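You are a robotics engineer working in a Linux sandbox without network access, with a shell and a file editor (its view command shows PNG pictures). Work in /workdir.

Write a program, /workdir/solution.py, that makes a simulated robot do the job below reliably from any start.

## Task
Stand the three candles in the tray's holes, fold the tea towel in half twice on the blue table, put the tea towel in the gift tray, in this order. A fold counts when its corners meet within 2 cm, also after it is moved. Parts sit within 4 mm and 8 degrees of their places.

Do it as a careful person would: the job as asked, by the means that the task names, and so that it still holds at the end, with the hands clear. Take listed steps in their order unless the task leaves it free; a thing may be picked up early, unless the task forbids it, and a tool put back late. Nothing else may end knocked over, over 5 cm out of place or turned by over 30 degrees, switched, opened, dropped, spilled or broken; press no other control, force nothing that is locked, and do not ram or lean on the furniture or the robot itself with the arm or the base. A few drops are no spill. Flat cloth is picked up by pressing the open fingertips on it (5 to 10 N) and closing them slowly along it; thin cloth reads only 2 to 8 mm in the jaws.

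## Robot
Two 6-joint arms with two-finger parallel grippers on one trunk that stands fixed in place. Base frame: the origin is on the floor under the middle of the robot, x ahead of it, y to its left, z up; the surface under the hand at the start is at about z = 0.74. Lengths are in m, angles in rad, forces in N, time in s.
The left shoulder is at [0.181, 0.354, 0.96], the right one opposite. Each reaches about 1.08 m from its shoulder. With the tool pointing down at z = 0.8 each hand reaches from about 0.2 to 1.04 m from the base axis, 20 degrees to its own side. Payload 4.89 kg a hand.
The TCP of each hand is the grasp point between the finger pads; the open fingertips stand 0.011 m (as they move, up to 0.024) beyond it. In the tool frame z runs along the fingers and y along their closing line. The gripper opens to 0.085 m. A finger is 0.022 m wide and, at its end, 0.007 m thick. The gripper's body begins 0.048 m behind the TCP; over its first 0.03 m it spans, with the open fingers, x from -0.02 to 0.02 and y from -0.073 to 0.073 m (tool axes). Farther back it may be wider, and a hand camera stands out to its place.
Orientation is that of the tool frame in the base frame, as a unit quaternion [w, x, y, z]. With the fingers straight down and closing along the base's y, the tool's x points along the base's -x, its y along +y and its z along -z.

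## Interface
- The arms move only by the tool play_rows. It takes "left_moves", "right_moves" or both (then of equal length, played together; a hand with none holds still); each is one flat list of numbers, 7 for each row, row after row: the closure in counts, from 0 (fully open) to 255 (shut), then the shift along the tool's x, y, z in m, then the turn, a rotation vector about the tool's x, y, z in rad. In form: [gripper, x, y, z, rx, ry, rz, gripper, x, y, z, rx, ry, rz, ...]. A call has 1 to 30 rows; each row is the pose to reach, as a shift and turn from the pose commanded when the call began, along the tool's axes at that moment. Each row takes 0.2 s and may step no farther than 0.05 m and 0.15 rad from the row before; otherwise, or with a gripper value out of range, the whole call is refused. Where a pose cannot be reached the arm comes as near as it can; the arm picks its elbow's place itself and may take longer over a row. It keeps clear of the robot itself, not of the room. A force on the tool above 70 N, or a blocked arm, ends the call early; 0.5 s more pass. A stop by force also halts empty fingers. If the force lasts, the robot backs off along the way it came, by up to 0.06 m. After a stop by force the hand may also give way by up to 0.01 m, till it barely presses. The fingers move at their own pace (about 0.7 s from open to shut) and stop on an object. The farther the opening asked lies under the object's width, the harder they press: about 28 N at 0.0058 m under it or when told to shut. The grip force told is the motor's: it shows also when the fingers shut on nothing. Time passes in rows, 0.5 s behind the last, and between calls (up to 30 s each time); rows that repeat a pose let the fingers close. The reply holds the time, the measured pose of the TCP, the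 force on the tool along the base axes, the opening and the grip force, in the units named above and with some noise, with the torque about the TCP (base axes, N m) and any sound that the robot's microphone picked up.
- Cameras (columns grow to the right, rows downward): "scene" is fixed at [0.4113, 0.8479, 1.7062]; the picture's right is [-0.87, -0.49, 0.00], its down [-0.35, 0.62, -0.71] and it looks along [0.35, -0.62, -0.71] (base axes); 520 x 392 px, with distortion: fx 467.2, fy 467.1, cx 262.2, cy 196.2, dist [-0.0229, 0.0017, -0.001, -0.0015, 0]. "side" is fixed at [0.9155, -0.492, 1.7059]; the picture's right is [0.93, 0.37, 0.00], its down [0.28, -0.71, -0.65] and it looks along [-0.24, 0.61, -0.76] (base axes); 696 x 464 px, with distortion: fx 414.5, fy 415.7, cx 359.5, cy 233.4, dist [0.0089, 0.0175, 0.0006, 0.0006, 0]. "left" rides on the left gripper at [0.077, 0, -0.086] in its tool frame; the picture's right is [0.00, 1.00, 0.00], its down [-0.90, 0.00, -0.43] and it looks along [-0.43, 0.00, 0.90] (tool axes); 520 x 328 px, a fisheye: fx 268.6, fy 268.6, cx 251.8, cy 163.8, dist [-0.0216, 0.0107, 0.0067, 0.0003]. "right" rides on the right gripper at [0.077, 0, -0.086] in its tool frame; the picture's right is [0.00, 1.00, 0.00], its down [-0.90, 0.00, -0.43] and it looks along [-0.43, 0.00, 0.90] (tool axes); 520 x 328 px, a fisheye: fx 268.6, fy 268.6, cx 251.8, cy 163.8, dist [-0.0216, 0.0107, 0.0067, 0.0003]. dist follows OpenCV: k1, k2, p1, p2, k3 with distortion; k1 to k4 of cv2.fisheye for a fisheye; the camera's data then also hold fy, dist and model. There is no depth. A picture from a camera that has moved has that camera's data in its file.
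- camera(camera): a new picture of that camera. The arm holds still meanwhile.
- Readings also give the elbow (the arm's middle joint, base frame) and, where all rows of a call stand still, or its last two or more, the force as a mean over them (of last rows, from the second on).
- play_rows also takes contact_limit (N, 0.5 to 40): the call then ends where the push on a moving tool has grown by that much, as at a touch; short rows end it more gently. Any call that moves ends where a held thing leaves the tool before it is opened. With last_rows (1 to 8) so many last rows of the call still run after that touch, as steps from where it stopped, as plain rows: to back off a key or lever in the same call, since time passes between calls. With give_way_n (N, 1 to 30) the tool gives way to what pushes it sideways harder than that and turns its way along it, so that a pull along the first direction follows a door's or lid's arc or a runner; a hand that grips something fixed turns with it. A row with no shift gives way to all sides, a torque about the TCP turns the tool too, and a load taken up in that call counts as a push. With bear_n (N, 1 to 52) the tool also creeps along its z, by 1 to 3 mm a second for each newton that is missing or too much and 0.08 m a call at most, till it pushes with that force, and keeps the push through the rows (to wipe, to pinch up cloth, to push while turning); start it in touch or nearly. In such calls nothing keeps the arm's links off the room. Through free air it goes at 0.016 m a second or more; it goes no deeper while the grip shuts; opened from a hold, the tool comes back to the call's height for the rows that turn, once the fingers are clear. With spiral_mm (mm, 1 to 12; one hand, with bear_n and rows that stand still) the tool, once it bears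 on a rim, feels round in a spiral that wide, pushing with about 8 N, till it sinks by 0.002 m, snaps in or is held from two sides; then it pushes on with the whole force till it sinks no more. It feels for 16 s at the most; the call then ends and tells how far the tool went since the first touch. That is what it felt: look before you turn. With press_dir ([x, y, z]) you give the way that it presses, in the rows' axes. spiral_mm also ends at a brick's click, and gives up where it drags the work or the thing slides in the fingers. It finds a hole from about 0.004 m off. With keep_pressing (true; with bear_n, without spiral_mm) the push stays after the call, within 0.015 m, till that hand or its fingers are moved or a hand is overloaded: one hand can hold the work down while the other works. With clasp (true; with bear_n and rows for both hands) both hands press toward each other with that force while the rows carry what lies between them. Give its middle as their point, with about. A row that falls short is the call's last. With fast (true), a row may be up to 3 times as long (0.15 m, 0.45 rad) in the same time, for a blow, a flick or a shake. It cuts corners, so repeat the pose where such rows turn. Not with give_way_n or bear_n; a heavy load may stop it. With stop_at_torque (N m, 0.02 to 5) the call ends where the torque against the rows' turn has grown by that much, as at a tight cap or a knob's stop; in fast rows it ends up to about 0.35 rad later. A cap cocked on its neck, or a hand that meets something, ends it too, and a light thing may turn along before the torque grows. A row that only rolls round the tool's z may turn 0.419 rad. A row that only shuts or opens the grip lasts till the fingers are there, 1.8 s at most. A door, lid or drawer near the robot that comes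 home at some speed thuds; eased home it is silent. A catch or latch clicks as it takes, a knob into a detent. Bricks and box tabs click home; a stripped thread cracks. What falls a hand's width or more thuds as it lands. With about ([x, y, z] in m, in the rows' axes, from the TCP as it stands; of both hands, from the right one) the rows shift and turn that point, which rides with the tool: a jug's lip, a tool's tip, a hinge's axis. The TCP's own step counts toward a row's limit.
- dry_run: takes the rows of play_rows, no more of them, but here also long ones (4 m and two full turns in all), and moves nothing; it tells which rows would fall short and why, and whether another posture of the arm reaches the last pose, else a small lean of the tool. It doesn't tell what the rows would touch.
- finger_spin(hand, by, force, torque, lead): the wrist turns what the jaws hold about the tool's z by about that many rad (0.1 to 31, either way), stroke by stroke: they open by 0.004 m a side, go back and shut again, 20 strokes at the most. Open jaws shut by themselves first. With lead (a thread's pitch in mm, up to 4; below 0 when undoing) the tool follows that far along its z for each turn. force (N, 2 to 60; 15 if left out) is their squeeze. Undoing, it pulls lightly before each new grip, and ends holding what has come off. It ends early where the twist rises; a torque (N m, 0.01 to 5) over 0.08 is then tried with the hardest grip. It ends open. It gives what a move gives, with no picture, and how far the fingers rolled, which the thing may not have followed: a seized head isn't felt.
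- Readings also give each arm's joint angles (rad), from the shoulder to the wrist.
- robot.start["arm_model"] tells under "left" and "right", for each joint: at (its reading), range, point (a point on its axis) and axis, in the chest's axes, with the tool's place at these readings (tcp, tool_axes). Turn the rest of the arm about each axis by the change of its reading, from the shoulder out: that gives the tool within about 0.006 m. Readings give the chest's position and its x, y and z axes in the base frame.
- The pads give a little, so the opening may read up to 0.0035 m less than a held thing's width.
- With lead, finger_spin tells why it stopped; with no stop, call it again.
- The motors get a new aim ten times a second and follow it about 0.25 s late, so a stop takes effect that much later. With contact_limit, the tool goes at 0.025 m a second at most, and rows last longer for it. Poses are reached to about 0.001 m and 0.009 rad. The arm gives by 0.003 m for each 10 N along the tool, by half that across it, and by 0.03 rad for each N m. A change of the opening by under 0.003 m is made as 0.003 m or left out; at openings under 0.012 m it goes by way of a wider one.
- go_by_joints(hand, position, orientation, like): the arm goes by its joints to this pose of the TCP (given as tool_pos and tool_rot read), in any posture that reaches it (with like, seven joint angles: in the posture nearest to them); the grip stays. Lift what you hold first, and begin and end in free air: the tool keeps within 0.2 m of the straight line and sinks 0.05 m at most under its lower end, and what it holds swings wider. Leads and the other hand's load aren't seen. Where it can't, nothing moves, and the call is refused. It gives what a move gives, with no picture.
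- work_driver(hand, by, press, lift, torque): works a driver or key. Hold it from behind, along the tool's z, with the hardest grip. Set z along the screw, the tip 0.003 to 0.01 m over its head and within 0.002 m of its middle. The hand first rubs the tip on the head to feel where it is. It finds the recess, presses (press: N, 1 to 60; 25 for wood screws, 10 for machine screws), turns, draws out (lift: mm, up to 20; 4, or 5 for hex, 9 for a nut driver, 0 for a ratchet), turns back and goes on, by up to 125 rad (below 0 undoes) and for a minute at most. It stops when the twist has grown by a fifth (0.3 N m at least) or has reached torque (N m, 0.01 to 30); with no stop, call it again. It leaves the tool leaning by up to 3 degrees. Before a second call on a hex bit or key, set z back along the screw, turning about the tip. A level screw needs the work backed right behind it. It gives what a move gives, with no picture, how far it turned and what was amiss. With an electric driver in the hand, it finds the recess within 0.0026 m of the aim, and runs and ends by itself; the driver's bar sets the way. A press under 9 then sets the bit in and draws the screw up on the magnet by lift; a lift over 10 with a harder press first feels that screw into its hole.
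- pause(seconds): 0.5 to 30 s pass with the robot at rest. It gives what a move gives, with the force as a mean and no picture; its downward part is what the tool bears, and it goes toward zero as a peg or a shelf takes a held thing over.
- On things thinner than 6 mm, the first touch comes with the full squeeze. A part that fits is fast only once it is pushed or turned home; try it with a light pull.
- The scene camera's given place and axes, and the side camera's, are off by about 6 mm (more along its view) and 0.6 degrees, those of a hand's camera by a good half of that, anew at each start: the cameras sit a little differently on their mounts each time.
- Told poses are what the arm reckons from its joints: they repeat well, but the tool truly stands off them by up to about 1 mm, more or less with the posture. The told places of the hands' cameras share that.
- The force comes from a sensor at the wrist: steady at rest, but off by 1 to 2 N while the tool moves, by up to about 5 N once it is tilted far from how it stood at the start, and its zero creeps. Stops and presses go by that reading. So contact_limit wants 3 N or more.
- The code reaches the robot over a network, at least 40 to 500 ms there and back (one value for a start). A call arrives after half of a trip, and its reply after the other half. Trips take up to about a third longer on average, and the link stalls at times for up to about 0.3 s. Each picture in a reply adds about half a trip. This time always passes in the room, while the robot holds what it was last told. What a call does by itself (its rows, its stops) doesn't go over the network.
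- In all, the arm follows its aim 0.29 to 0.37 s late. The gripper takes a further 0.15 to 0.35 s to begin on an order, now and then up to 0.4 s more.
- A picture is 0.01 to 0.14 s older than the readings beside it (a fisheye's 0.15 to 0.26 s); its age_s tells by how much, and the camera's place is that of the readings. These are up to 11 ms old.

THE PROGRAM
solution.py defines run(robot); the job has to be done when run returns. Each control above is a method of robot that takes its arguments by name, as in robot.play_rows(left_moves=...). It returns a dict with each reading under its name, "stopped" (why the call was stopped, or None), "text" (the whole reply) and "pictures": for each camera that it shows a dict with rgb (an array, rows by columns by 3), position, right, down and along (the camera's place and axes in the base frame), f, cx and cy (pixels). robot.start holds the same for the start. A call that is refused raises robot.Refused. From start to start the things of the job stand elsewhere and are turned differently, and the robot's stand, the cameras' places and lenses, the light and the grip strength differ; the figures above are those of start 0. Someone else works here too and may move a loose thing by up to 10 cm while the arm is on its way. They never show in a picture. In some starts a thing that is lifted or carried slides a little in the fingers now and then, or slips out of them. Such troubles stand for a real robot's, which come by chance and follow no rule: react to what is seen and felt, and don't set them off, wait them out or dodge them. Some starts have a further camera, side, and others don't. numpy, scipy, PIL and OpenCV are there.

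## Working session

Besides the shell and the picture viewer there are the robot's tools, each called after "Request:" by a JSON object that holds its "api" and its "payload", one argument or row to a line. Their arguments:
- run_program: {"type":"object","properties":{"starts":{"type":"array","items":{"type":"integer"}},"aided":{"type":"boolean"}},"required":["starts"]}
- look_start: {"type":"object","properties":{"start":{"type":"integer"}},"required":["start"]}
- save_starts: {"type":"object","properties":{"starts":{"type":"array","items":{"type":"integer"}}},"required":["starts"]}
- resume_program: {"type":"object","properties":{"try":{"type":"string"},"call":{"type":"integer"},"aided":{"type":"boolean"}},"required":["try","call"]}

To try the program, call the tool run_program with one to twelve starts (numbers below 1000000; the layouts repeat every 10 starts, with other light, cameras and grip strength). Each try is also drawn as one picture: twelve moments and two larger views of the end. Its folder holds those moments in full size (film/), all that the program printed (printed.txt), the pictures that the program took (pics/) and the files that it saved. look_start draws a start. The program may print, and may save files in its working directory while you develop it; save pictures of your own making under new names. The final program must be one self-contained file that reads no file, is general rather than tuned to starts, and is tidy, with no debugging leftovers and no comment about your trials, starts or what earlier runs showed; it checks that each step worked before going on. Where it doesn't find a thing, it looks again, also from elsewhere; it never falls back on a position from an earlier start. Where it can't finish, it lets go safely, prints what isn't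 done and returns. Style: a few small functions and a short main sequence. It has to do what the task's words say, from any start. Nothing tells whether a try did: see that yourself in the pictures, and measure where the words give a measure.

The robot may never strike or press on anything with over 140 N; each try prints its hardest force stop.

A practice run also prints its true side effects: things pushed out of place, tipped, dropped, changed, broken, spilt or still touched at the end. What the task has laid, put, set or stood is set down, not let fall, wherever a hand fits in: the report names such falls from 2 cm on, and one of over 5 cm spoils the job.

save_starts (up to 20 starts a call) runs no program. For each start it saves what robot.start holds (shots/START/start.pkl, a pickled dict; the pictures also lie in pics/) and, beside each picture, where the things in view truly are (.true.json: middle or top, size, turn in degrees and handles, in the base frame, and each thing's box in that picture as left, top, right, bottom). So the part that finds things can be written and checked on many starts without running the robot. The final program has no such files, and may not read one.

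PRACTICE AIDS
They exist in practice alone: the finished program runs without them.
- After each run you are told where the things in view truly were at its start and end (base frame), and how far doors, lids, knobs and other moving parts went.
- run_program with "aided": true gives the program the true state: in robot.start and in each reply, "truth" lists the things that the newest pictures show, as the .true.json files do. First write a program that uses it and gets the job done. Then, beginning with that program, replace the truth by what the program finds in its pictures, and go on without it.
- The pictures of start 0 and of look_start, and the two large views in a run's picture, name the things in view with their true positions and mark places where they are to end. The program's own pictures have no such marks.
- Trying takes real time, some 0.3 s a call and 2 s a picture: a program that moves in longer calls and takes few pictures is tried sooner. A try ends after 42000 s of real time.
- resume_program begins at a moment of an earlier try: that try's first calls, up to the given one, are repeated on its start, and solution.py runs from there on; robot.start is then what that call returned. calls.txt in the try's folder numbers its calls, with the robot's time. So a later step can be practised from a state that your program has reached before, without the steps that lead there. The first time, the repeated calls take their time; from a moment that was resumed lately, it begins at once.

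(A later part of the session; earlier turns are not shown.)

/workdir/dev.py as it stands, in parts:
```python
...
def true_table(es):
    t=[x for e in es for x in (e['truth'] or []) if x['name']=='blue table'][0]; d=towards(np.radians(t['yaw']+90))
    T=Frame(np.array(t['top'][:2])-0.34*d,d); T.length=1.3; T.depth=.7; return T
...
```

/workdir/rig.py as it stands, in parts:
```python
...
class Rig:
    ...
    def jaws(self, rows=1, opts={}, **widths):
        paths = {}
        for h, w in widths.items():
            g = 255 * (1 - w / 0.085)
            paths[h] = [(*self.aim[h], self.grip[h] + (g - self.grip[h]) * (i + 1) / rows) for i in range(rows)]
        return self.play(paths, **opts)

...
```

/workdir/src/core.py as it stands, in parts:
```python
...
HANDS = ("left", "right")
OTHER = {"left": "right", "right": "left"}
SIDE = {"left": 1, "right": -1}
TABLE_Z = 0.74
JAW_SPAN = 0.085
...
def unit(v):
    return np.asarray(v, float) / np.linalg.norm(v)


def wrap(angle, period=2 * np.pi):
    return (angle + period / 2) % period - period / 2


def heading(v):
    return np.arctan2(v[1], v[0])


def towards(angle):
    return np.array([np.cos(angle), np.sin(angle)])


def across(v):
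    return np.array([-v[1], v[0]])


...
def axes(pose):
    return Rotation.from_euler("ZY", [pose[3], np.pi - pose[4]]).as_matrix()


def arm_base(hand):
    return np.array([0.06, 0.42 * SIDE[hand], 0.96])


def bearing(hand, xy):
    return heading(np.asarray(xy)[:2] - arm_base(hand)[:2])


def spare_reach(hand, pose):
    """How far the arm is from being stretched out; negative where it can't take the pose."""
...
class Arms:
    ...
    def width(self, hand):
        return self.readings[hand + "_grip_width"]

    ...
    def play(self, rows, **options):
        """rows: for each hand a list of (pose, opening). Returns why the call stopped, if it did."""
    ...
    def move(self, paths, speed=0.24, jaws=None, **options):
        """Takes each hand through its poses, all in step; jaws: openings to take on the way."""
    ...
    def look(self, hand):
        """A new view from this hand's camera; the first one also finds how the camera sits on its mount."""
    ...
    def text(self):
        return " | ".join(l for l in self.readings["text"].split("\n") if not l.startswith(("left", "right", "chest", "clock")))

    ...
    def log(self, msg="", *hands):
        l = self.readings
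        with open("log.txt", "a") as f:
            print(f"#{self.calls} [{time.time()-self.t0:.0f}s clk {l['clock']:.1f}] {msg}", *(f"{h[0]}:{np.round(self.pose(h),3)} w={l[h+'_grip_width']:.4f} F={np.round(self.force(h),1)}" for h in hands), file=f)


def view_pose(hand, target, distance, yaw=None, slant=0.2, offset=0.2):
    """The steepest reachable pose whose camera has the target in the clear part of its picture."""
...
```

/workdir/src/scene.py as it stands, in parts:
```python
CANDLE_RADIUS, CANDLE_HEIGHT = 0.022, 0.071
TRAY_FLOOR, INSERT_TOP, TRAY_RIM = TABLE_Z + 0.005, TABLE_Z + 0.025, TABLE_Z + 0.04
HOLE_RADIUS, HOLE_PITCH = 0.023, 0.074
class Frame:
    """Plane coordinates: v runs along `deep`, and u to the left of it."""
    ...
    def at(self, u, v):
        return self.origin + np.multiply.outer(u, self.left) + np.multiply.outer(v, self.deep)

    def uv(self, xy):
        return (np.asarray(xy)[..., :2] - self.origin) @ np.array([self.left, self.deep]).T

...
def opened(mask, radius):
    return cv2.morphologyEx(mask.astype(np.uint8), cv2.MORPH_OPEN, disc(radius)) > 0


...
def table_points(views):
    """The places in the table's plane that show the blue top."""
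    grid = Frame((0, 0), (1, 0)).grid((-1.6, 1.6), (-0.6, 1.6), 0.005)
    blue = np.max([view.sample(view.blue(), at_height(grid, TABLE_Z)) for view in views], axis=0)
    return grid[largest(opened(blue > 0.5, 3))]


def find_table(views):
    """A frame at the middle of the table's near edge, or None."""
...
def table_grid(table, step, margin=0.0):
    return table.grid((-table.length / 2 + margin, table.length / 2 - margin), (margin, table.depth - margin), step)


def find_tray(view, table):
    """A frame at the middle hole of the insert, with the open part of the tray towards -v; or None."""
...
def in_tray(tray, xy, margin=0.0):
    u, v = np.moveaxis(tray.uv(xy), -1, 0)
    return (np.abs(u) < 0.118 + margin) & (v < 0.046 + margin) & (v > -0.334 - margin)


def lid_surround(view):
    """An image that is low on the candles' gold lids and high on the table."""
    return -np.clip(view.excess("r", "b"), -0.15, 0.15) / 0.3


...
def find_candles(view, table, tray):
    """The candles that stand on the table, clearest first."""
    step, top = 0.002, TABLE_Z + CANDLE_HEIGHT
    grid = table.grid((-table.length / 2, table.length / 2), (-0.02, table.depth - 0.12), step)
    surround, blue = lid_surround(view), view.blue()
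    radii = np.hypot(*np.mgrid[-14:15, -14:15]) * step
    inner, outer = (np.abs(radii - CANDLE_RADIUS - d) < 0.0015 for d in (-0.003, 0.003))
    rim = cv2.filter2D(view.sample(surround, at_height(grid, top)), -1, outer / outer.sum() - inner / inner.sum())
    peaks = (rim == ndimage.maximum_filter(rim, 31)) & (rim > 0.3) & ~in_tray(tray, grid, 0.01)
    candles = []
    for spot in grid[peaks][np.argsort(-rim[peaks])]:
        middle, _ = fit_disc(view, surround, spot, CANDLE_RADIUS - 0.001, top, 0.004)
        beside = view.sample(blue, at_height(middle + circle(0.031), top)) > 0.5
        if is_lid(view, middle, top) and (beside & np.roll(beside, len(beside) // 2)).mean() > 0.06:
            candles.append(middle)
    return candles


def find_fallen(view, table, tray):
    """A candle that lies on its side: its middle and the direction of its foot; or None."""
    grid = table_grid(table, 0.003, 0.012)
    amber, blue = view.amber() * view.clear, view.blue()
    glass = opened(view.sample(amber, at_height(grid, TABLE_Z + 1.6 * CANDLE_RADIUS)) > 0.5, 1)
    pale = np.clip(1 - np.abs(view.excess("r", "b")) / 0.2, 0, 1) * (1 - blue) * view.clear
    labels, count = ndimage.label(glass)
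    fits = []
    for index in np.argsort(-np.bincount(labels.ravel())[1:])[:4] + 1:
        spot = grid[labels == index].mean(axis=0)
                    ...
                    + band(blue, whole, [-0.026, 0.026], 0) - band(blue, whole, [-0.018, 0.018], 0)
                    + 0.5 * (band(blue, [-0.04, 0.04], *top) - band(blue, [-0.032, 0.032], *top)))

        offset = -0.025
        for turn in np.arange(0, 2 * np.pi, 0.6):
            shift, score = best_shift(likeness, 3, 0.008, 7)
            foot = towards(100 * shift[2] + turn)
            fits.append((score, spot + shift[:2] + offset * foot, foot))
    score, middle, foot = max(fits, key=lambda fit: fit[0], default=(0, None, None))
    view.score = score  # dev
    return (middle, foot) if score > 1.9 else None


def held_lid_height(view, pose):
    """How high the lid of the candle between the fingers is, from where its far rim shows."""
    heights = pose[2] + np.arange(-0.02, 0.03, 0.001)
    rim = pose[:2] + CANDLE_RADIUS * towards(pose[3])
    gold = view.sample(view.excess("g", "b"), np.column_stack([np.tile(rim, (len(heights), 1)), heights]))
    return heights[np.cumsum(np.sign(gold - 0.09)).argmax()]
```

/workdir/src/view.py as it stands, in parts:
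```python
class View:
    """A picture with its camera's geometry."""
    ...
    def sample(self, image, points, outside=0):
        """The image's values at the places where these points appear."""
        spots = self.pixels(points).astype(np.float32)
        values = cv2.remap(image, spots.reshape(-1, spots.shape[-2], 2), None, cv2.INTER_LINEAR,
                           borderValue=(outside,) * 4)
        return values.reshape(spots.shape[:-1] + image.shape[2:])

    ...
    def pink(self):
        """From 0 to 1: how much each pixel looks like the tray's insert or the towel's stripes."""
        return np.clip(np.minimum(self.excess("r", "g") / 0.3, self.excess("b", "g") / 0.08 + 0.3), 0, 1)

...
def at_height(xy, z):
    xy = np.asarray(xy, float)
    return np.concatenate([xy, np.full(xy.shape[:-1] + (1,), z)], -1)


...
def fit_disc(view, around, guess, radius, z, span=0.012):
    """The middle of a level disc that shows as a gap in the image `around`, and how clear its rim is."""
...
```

View /workdir/pics/m.png

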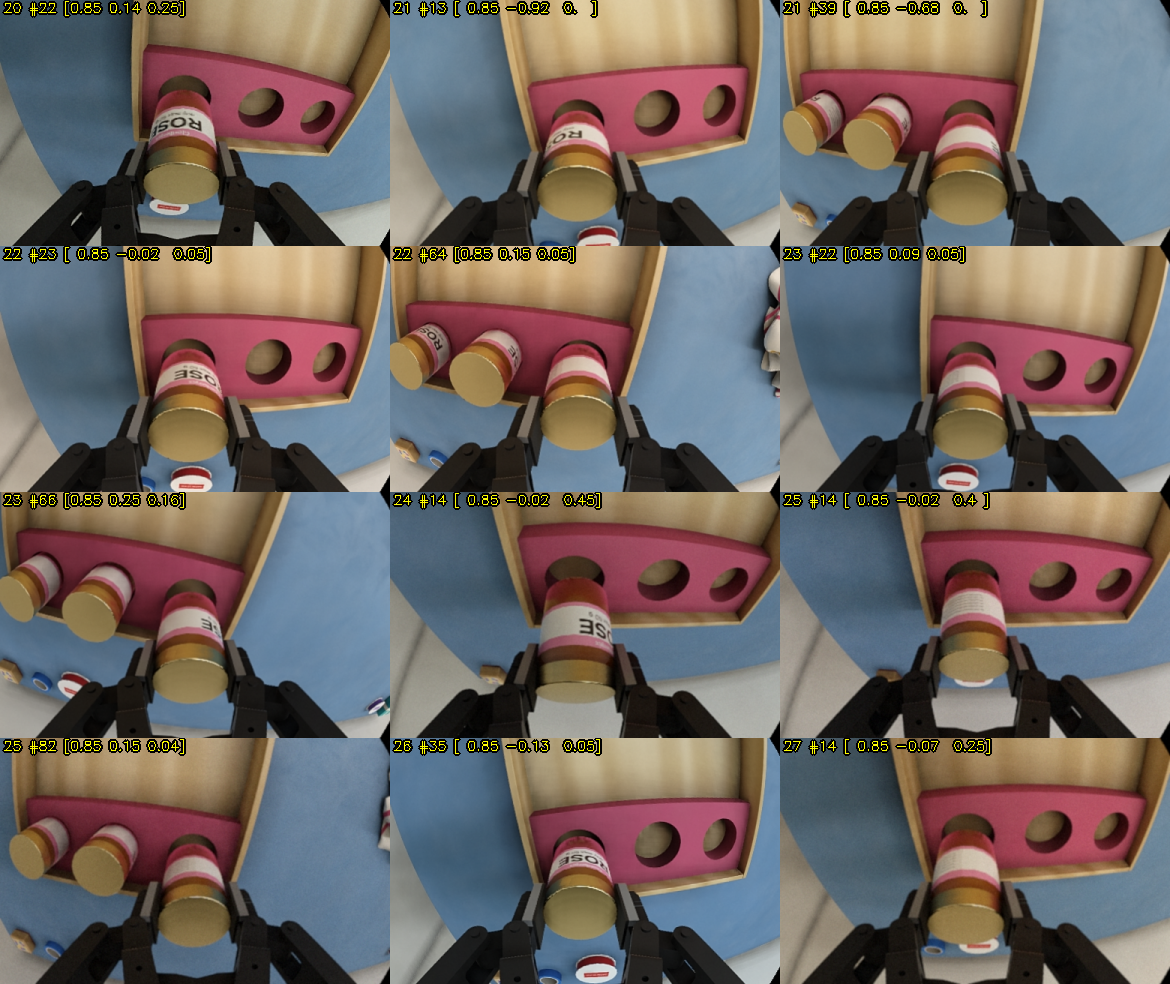

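```bash
cd /workdir && cat > src/candles.py <<'E'


CANDLE_GRIP = CANDLE_HEIGHT - 0.012  # the grasp point above the candle's foot
CLEAR_Z = TABLE_Z + 0.14  # empty fingers pass over everything at this height
VIEWPOINTS = [(0, 0), (0.12, 0.08), (-0.12, -0.08), (0.08, -0.1)]  # shifts of a survey: to the left, and outwards


class Scene:
    """What is known of the table and the things on it."""

    def __init__(self, table, tray):
        self.table, self.tray = table, tray
        self.candles, self.seated, self.clutter = [], [], np.zeros((0, 2))

    def room(self, points, ignoring):
        """How far these points are from the things on the table, but for the one at `ignoring`."""
        others = self.clutter[(np.linalg.norm(self.clutter - ignoring, axis=1) > 0.075)
                              & ~in_tray(self.tray, self.clutter, 0.04)]
        return spatial.KDTree(np.vstack([others, *self.seated, (9, 9)])).query(points)[0]


def reach_pose(hand, xy, z, tilt=None, yaw=None, spare=0.012, most=0.6):
    """The pose at this point with the least tilt (or the given one) that the arm reaches; None if there is none."""
    for lean in np.arange(0, most + 0.01, 0.05) if tilt is None else [tilt]:
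        pose = np.array([*xy, z, bearing(hand, xy) if yaw is None else yaw, lean])
        if spare_reach(hand, pose) > spare:
            return pose
    return None


def raised(pose, z):
    return np.array([*pose[:2], z, *pose[3:]])


def rest_pose(hand):
    """Out of the other arm's way, in front of the hand's own shoulder."""
    xy = arm_base(hand)[:2] + 0.5 * towards(0.1 * SIDE[hand])
    return np.array([*xy, TABLE_Z + 0.3, bearing(hand, xy), 0.0])


def route(arms, hand, goal):
    """The way of an empty hand to a pose: up first, and down last."""
    here = arms.aim[hand]
    way = [raised(here, CLEAR_Z)] if here[2] < CLEAR_Z - 0.01 else []
    return way + ([raised(goal, CLEAR_Z)] if goal[2] < CLEAR_Z - 0.01 else []) + [goal]


def go(arms, hand, goal, opening=JAW_SPAN):
    """Takes an empty hand to a pose, and the other one out of its way."""
    other = OTHER[hand]
    ways = {hand: route(arms, hand, goal)}
    if np.linalg.norm(arms.aim[other][:2] - goal[:2]) < 0.45:
        ways[other] = route(arms, other, rest_pose(other))
        if np.linalg.norm(arms.aim[other][:2] - arms.aim[hand][:2]) < 0.45:
            arms.move({other: ways.pop(other)})
    return arms.move(ways, jaws={hand: opening})


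def survey(arms, middle, yaw, attempt=0, distance=0.6):
    """One view of each half of the table; from other places with each attempt."""
    left, out = VIEWPOINTS[attempt % len(VIEWPOINTS)]
    frame = Frame(middle, towards(yaw))
    poses = {hand: view_pose(hand, at_height(frame.at(left + 0.27 * SIDE[hand], out), TABLE_Z), distance, yaw, 0.3)
             for hand in HANDS}
    poses = {hand: rest_pose(hand) if pose is None else pose for hand, pose in poses.items()}
    arms.move({hand: route(arms, hand, pose) for hand, pose in poses.items()}, jaws=dict.fromkeys(poses, JAW_SPAN))
    return [arms.look(hand) for hand in poses]


def note_things(scene, views):
    """Updates the standing candles and the covered places of the table from these views."""
    scene.candles = []
    for view in views:
        for candle in find_candles(view, scene.table, scene.tray):
            if (np.linalg.norm(candle - view.position[:2]) < 0.65 and any(reach_pose(hand, candle, CLEAR_Z) is not None for hand in HANDS)
                    and all(np.linalg.norm(candle - known) > 0.035 for known in scene.candles)):
                scene.candles.append(candle)
    grid = table_grid(scene.table, 0.005, 0.015)
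    blue = np.max([view.sample(view.blue(), at_height(grid, TABLE_Z)) for view in views], axis=0)
    scene.clutter = grid[opened(blue < 0.4, 2)]


def find_scene(arms):
    """Finds the table, the tray and the candles; None if they aren't to be seen."""
    start = [View(picture) for picture in arms.robot.start["pictures"].values()]
    middle = np.median(table_points(start), axis=0)
    for attempt in range(len(VIEWPOINTS)):
        views = survey(arms, middle - 0.12 * unit(middle), heading(middle), attempt)
        table = find_table(views)
        trays = [tray for view in views if table and (tray := find_tray(view, table))]
        if trays:
            scene = Scene(table, trays[-1])
            note_things(scene, views)
            return scene
    return None


def free_spot(scene, candle, hands, reach, room):
    """A place for this candle on the table, with room round it and within reach of these hands."""
    grid = table_grid(scene.table, 0.01, 0.08).reshape(-1, 2)
    grid = grid[~in_tray(scene.tray, grid, room)]
    far = np.max([np.linalg.norm(grid - arm_base(hand)[:2], axis=1) for hand in hands], axis=0)
    cost = (8 * np.maximum(far - reach, 0) + 10 * (far > reach + 0.115) + 0.5 * np.linalg.norm(grid - candle, axis=1)
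            - 25 * np.minimum(scene.room(grid, candle), room))
    return grid[cost.argmin()]


def carry_way(scene, hand, start, end):
    """The way of a candle's foot from start to end: round what lies between or, failing that, over it."""
    ways = []
    for detour in np.arange(-0.24, 0.25, 0.03):
        share = np.linspace(0, 1, int((np.linalg.norm(end - start) + 2 * abs(detour)) / 0.035) + 2)[:, None]
        way = start + share * (end - start) + detour * np.sin(np.pi * share) * across(unit(end - start))
        height = np.where(in_tray(scene.tray, way, 0.065), TRAY_RIM + 0.022, TABLE_Z + 0.022)
        height[1:-1][scene.room(way[1:-1], start) < 0.05] = TABLE_Z + 0.11
        height = np.maximum(height, ndimage.maximum_filter1d(height, 3) - 0.02)
        depth, far = scene.table.uv(way)[:, 1], np.linalg.norm(way - arm_base(hand)[:2], axis=1)
        astray = depth.min() < min(0.06, depth[0], depth[-1]) or far.max() > max(0.88, far[0], far[-1])
        ways.append((np.sum(height - TABLE_Z) + 9 * astray * abs(detour) / 0.03, np.column_stack([way, height])))
    return min(ways, key=lambda entry: entry[0])[1]


def holds_candle(arms, hand):
    return 0.036 < arms.width(hand) < 0.05


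def look_at(arms, hand, target, distance, yaw=None, slant=0.3, offset=0.3):
    """A view of the target from this near, or from as near as the arm gets."""
    poses = (view_pose(hand, target, distance + more, yaw, slant, offset) for more in (0, 0.1, 0.2, 0.4))
    go(arms, hand, next((pose for pose in poses if pose is not None), rest_pose(hand)))
    return arms.look(hand)


def sight_candle(arms, scene, hand, spot):
    """Looks closely for a standing candle near this spot and returns its exact place, or None."""
    for _ in range(3):
        view = look_at(arms, hand, at_height(spot, TABLE_Z + CANDLE_HEIGHT), 0.23)
        seen = [candle for candle in find_candles(view, scene.table, scene.tray) if np.linalg.norm(candle - spot) < 0.15]
        nearest = min(seen, key=lambda candle: np.linalg.norm(candle - spot), default=None)
        if nearest is None or np.linalg.norm(nearest - spot) < 0.03:
            return nearest
        spot = nearest
    return None


def grasp_candle(arms, hand, pose):
    go(arms, hand, raised(pose, pose[2] + 0.04), 0.068)
    if not arms.move({hand: [pose]}, contact_limit=5):
        arms.grip({hand: 0.03})
    arms.log(f"grasp {pose}", hand)  # dev
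    return holds_candle(arms, hand)


def carry_candle(arms, scene, hand, start, end, floor):
    """Takes the candle at start and brings it over end. Returns whether the hand still holds it."""
    poses = [reach_pose(hand, xy, z) for xy in (start, end) for z in (TABLE_Z + CANDLE_GRIP, CLEAR_Z)]
    if any(pose is None for pose in poses):
        return False
    tilt = max(pose[4] for pose in poses)
    feet = [(*start, TABLE_Z), *carry_way(scene, hand, start, end), (*end, floor + 0.02)]
    way = [np.array([x, y, z + CANDLE_GRIP, bearing(hand, (x, y)), tilt]) for x, y, z in feet]
    if grasp_candle(arms, hand, way[0]):
        arms.move({hand: way[1:]})
    arms.log(f"carried to {end} top {max(f[2] for f in feet):.3f}", hand)  # dev
    return holds_candle(arms, hand)


def let_go(arms, hand):
    arms.grip({hand: max(0.056, arms.jaws[hand])})
    arms.move({hand: [raised(arms.aim[hand], max(CLEAR_Z, arms.aim[hand][2]))]})


def lower(arms, hand, z):
    """Lowers the hand towards this height till what it holds touches."""
    arms.move({hand: [raised(arms.aim[hand], z - 0.004)]}, contact_limit=6)
    arms.log("lowered " + arms.text()[:40], hand)  # dev


def seat_candle(arms, hand):
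    """Lowers the held candle into the hole under it, feeling for the hole if it meets the rim."""
    lower(arms, hand, TRAY_FLOOR + CANDLE_GRIP)
    if (arms.pose(hand)[2] > TRAY_FLOOR + CANDLE_GRIP + 0.005
            and held_lid_height(arms.look(hand), arms.pose(hand)) > TRAY_FLOOR + CANDLE_HEIGHT + 0.006):
        down = axes(arms.aim[hand]).T @ [0, 0, -1]
        arms.play({hand: [(arms.aim[hand], arms.jaws[hand])] * 2}, bear_n=8, spiral_mm=5, press_dir=list(map(float, down)))
        arms.log("spiral " + arms.text(), hand)  # dev


def sight_holes(arms, scene):
    """Looks closely at the insert; returns the places of its empty holes, or None if it isn't seen."""
    for distance in (0.26, 0.26, 0.45, 0.26):
        view = look_at(arms, "right", at_height(scene.tray.origin, INSERT_TOP), distance, scene.tray.yaw, 0.2, 0.25)
        expected, tray = scene.tray.origin, find_tray(view, scene.table)
        scene.tray = tray or scene.tray
        if tray and distance < 0.3 and np.linalg.norm(tray.origin - expected) < 0.04:
            shade = np.log(view.rgb[..., 0] + 10)
            fits = [fit_disc(view, shade, tray.at(k * HOLE_PITCH, 0.003), HOLE_RADIUS, INSERT_TOP) for k in (-1, 0, 1)]
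            scene.seated = [tray.at(k * HOLE_PITCH, 0) for k, (_, clarity) in zip((-1, 0, 1), fits) if clarity <= 0.35]
            arms.log(f"holes {fits}")  # dev
            return [hole for hole, clarity in fits if clarity > 0.35]
    return None


def relay_candle(arms, scene, spot):
    """The left hand brings a candle to where the right one reaches it; returns that place, or None."""
    spot = sight_candle(arms, scene, "left", spot)
    if spot is None:
        return None
    relay = free_spot(scene, spot, HANDS, 0.9, 0.07)
    scene.clutter = scene.clutter[np.linalg.norm(scene.clutter - spot, axis=1) > 0.05]
    held = carry_candle(arms, scene, "left", spot, relay, TABLE_Z)
    if held:
        lower(arms, "left", TABLE_Z + CANDLE_GRIP)
    let_go(arms, "left")
    return relay if held else None


def fetch_candle(arms, scene, spot, hole):
    """Stands the candle near this spot in the hole. Returns whether all went as meant."""
    if reach_pose("right", spot, CLEAR_Z, most=0.5) is None:
        spot = relay_candle(arms, scene, spot)
    if spot is None or (spot := sight_candle(arms, scene, "right", spot)) is None:
        return False
    placed = carry_candle(arms, scene, "right", spot, hole, INSERT_TOP)
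    scene.clutter = scene.clutter[np.linalg.norm(scene.clutter - spot, axis=1) > 0.05]
    if placed and tray_in_place(arms.look("right"), scene.tray, hole):
        seat_candle(arms, "right")
    elif placed:
        arms.log("TRAY MOVED")  # dev
        back = np.array([*spot, TABLE_Z + CANDLE_GRIP + 0.02, bearing("right", spot), arms.aim["right"][4]])
        arms.move({"right": [raised(arms.aim["right"], CLEAR_Z + 0.03), raised(back, CLEAR_Z + 0.03), back]})
        lower(arms, "right", TABLE_Z + CANDLE_GRIP)
        placed = False
    let_go(arms, "right")
    return placed


def lying_grip(hand, middle, foot, floor):
    """The reachable grip across a lying candle that leans most towards its foot, and that lean."""
    for lean in np.arange(0.6 if floor == TABLE_Z else 0.4, -0.61, -0.1):
        for sign in (1, -1):
            place = middle - 0.015 * foot
            yaw = bearing(hand, place) + wrap(heading(sign * foot) - bearing(hand, place))
            pose = np.array([*place, floor + CANDLE_RADIUS + 0.005, yaw, sign * lean])
            if min(spare_reach(hand, pose), spare_reach(hand, raised(pose, CLEAR_Z))) > 0.012:
                return lean if sign > 0 else min(lean, 0.3), pose
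    return -1, None


def stand_up_candle(arms, scene, views):
    """Stands a fallen candle up again or, if the hand can't lean enough for that, lays it where it can."""
    hints = [hint for view in views if (hint := find_fallen(view, scene.table, scene.tray))]
    if not hints:
        return
    _, middle, foot = max(hints, key=lambda hint: hint[0])
    floor = TRAY_FLOOR if in_tray(scene.tray, middle) else TABLE_Z
    hand = min(HANDS, key=lambda hand: np.linalg.norm(middle - arm_base(hand)[:2]))
    likeness, middle, foot = find_fallen(look_at(arms, hand, at_height(middle, floor), 0.3), scene.table, scene.tray) or (0, middle, foot)
    lean, grip = lying_grip(hand, middle, foot, floor)
    arms.log(f"fallen {likeness:.2f} {middle} {foot} lean {lean} {grip}")  # dev
    if likeness < 2.3 or grip is None:
        return
    spot = free_spot(scene, middle, [hand], 0.72, 0.15)
    yaw = bearing(hand, spot) + np.copysign(np.pi / 2, grip[3] - bearing(hand, grip))
    end = np.array([*spot, TABLE_Z + 0.052, yaw, grip[4] - np.pi / 2] if lean > 0.35 else [*spot, TABLE_Z + 0.027, yaw, grip[4]])
    if grasp_candle(arms, hand, grip):
        arms.move({hand: [raised(grip, CLEAR_Z), raised(end, CLEAR_Z + 0.02), raised(end, end[2] + 0.025)]})
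        lower(arms, hand, end[2] - 0.01)
    let_go(arms, hand)


def place_candles(arms, scene):
    """Returns whether all three holes have their candles."""
    for attempt in range(14):
        holes = sight_holes(arms, scene)
        if not holes:
            return holes is not None
        if not scene.candles:
            views = survey(arms, scene.table.at(0.03, 0.22), scene.table.yaw, attempt)
            note_things(scene, views)
            arms.log(f"candles {scene.candles}")  # dev
            if not scene.candles:
                stand_up_candle(arms, scene, views)
                continue
        scene.candles.sort(key=lambda candle: -np.linalg.norm(candle - arm_base("right")[:2]))
        if not fetch_candle(arms, scene, scene.candles.pop(), holes[0]):
            scene.candles = []
    return False
E
python3 - <<'E'
import re
s=open('/workdir/src/scene.py').read()
s=s.replace('''    """A candle that lies on its side: its middle and the direction of its foot; or None."""''','''    """The likeliest candle that lies on its side: how like one it is, its middle and the way to its foot; or None."""''')
s=s.replace('''    score, middle, foot = max(fits, key=lambda fit: fit[0], default=(0, None, None))
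    view.score = score  # dev
    return (middle, foot) if score > 1.9 else None
''','''    return max(fits, key=lambda fit: fit[0], default=None)
''')
s=s.replace('''def lid_surround(view):''','''def tray_in_place(view, tray, hole):
    """Whether the insert's front edge and the front of this hole show where they were."""
    def pinkness(points):
        return view.sample(view.pink(), at_height(points, INSERT_TOP)).mean()

    u, shade = tray.uv(hole)[0] + np.linspace(-0.02, 0.02, 9), np.log(view.rgb[..., 0] + 10)
    front = towards(tray.yaw + np.pi + np.linspace(-0.5, 0.5, 9)).T
    outer, inner = (view.sample(shade, at_height(hole + (HOLE_RADIUS + d) * front, INSERT_TOP)) for d in (0.004, -0.004))
    view.dev = pinkness(tray.at(u, -0.032)), pinkness(tray.at(u, -0.07)), np.mean(outer - inner)  # dev
    return pinkness(tray.at(u, -0.032)) > 0.5 > pinkness(tray.at(u, -0.07)) and np.mean(outer - inner) > 0.2


def lid_surround(view):''')
s=s.replace("(-0.02, table.depth - 0.12), step)","(-0.02, table.depth - 0.12), step)")
open('/workdir/src/scene.py','w').write(s)
E
cat > t1.py <<'E'
exec(open('dev.py').read())
for s in range(20,30):
    es=views(f'007_start{s}'); T=true_table(es); tray=None
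    for e in es:
        if e['hand']!='right': continue
        if e['widths']['right']>0.06:
            tray=find_tray(e['view'],T) if (e['poses']['right'][2]<1.05 and np.linalg.norm(e['poses']['right'][:2]-T.at(-.335,.37))<.1) else tray
        elif 0.036<e['widths']['right']<0.05 and tray:
            h=e['poses']['right'][:2]
            r=tray_in_place(e['view'],tray,h); d=e['view'].dev
            sh=[bool(tray_in_place(e['view'],Frame(tray.origin+o,tray.deep),h+o)) for o in (0.02*tray.left,-0.02*tray.left,0.012*tray.deep,-0.012*tray.deep)]
            print(s,e['call'],r,np.round(d,2),sh)
E
python3 t1.py
```

```text
20 22 True [1.   0.   0.72] [True, False, False, False]
21 13 True [1.   0.   0.79] [True, False, False, False]
21 26 True [1.   0.   0.71] [True, False, False, False]
21 39 True [1.   0.   0.68] [True, False, False, False]
22 23 True [1.   0.   0.67] [True, False, False, False]
22 46 False [ 1.   0.  -0.1] [False, True, False, False]
22 64 False [ 1.    0.   -0.08] [True, False, False, False]
23 22 True [1.   0.   0.69] [True, False, False, False]
23 44 True [1.   0.   0.61] [True, False, False, False]
23 66 True [1.   0.   0.59] [True, False, False, False]
24 14 True [1.  0.  0.7] [False, False, False, False]
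24 36 True [1.   0.   0.95] [True, True, False, False]
25 14 True [1.   0.   0.87] [True, True, False, False]
25 56 True [1.   0.   0.88] [True, False, False, False]
25 82 True [1.   0.   0.72] [True, False, False, False]
26 35 True [1.   0.   0.92] [True, False, False, False]
27 14 True [1.   0.   0.62] [True, False, False, False]
27 29 True [1.   0.   0.85] [False, True, False, False]
29 22 True [1.   0.   0.72] [True, False, False, False]
29 73 True [1.   0.   0.75] [True, True, False, False]
```

```bash
cd /workdir && python3 - <<'E'
s=open('/workdir/src/scene.py').read()
a=s.index('def tray_in_place'); b=s.index('def lid_surround')
s=s[:a]+'''def tray_in_place(view, tray):
    """Whether the insert's front edge shows where it was, from end to end."""
    def pinkness(v, outside):
        return view.sample(view.pink(), at_height(tray.at(np.linspace(-0.102, 0.102, 30), v), INSERT_TOP), outside)

    view.dev = np.sort(pinkness(-0.031, 1))[1], np.sort(pinkness(-0.06, 0))[-2]  # dev
    return np.sum(pinkness(-0.031, 1) < 0.4) < 2 and np.sum(pinkness(-0.06, 0) > 0.6) < 2


'''+s[b:]
open('/workdir/src/scene.py','w').write(s)
s=open('/workdir/src/candles.py').read()
s=s.replace('tray_in_place(arms.look("right"), scene.tray, hole)','tray_in_place(arms.look("right"), scene.tray)')
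open('/workdir/src/candles.py','w').write(s)
E
sed -i 's/tray_in_place(e\[.view.\],tray,h)/tray_in_place(e["view"],tray)/; s/,h+o))/))/' t1.py; sed -i 's/0.012\*tray.deep,-0.012/0.02*tray.deep,-0.02/' t1.py; python3 t1.py
```

```text
20 22 True [1. 0.] [False, False, False, False]
21 13 True [1. 0.] [False, False, False, False]
21 26 True [1. 0.] [False, False, False, False]
21 39 True [1. 0.] [False, False, False, False]
22 23 True [1. 0.] [False, False, False, False]
22 46 True [1. 0.] [False, False, False, False]
22 64 True [1. 0.] [False, False, False, False]
23 22 True [1. 0.] [False, False, False, False]
23 44 True [1. 0.] [False, False, False, False]
23 66 True [1. 0.] [False, False, False, False]
24 14 True [1. 0.] [False, False, False, False]
24 36 True [1. 0.] [False, False, False, False]
25 14 True [1. 0.] [False, False, False, False]
25 56 True [1. 0.] [False, False, False, False]
25 82 True [1. 0.] [False, False, False, False]
26 35 True [1. 0.] [False, False, False, False]
27 14 True [1. 0.] [False, False, False, False]
27 29 True [1. 0.] [False, False, False, False]
29 22 True [1. 0.] [False, False, False, False]
29 73 True [1. 0.] [False, False, False, False]
```

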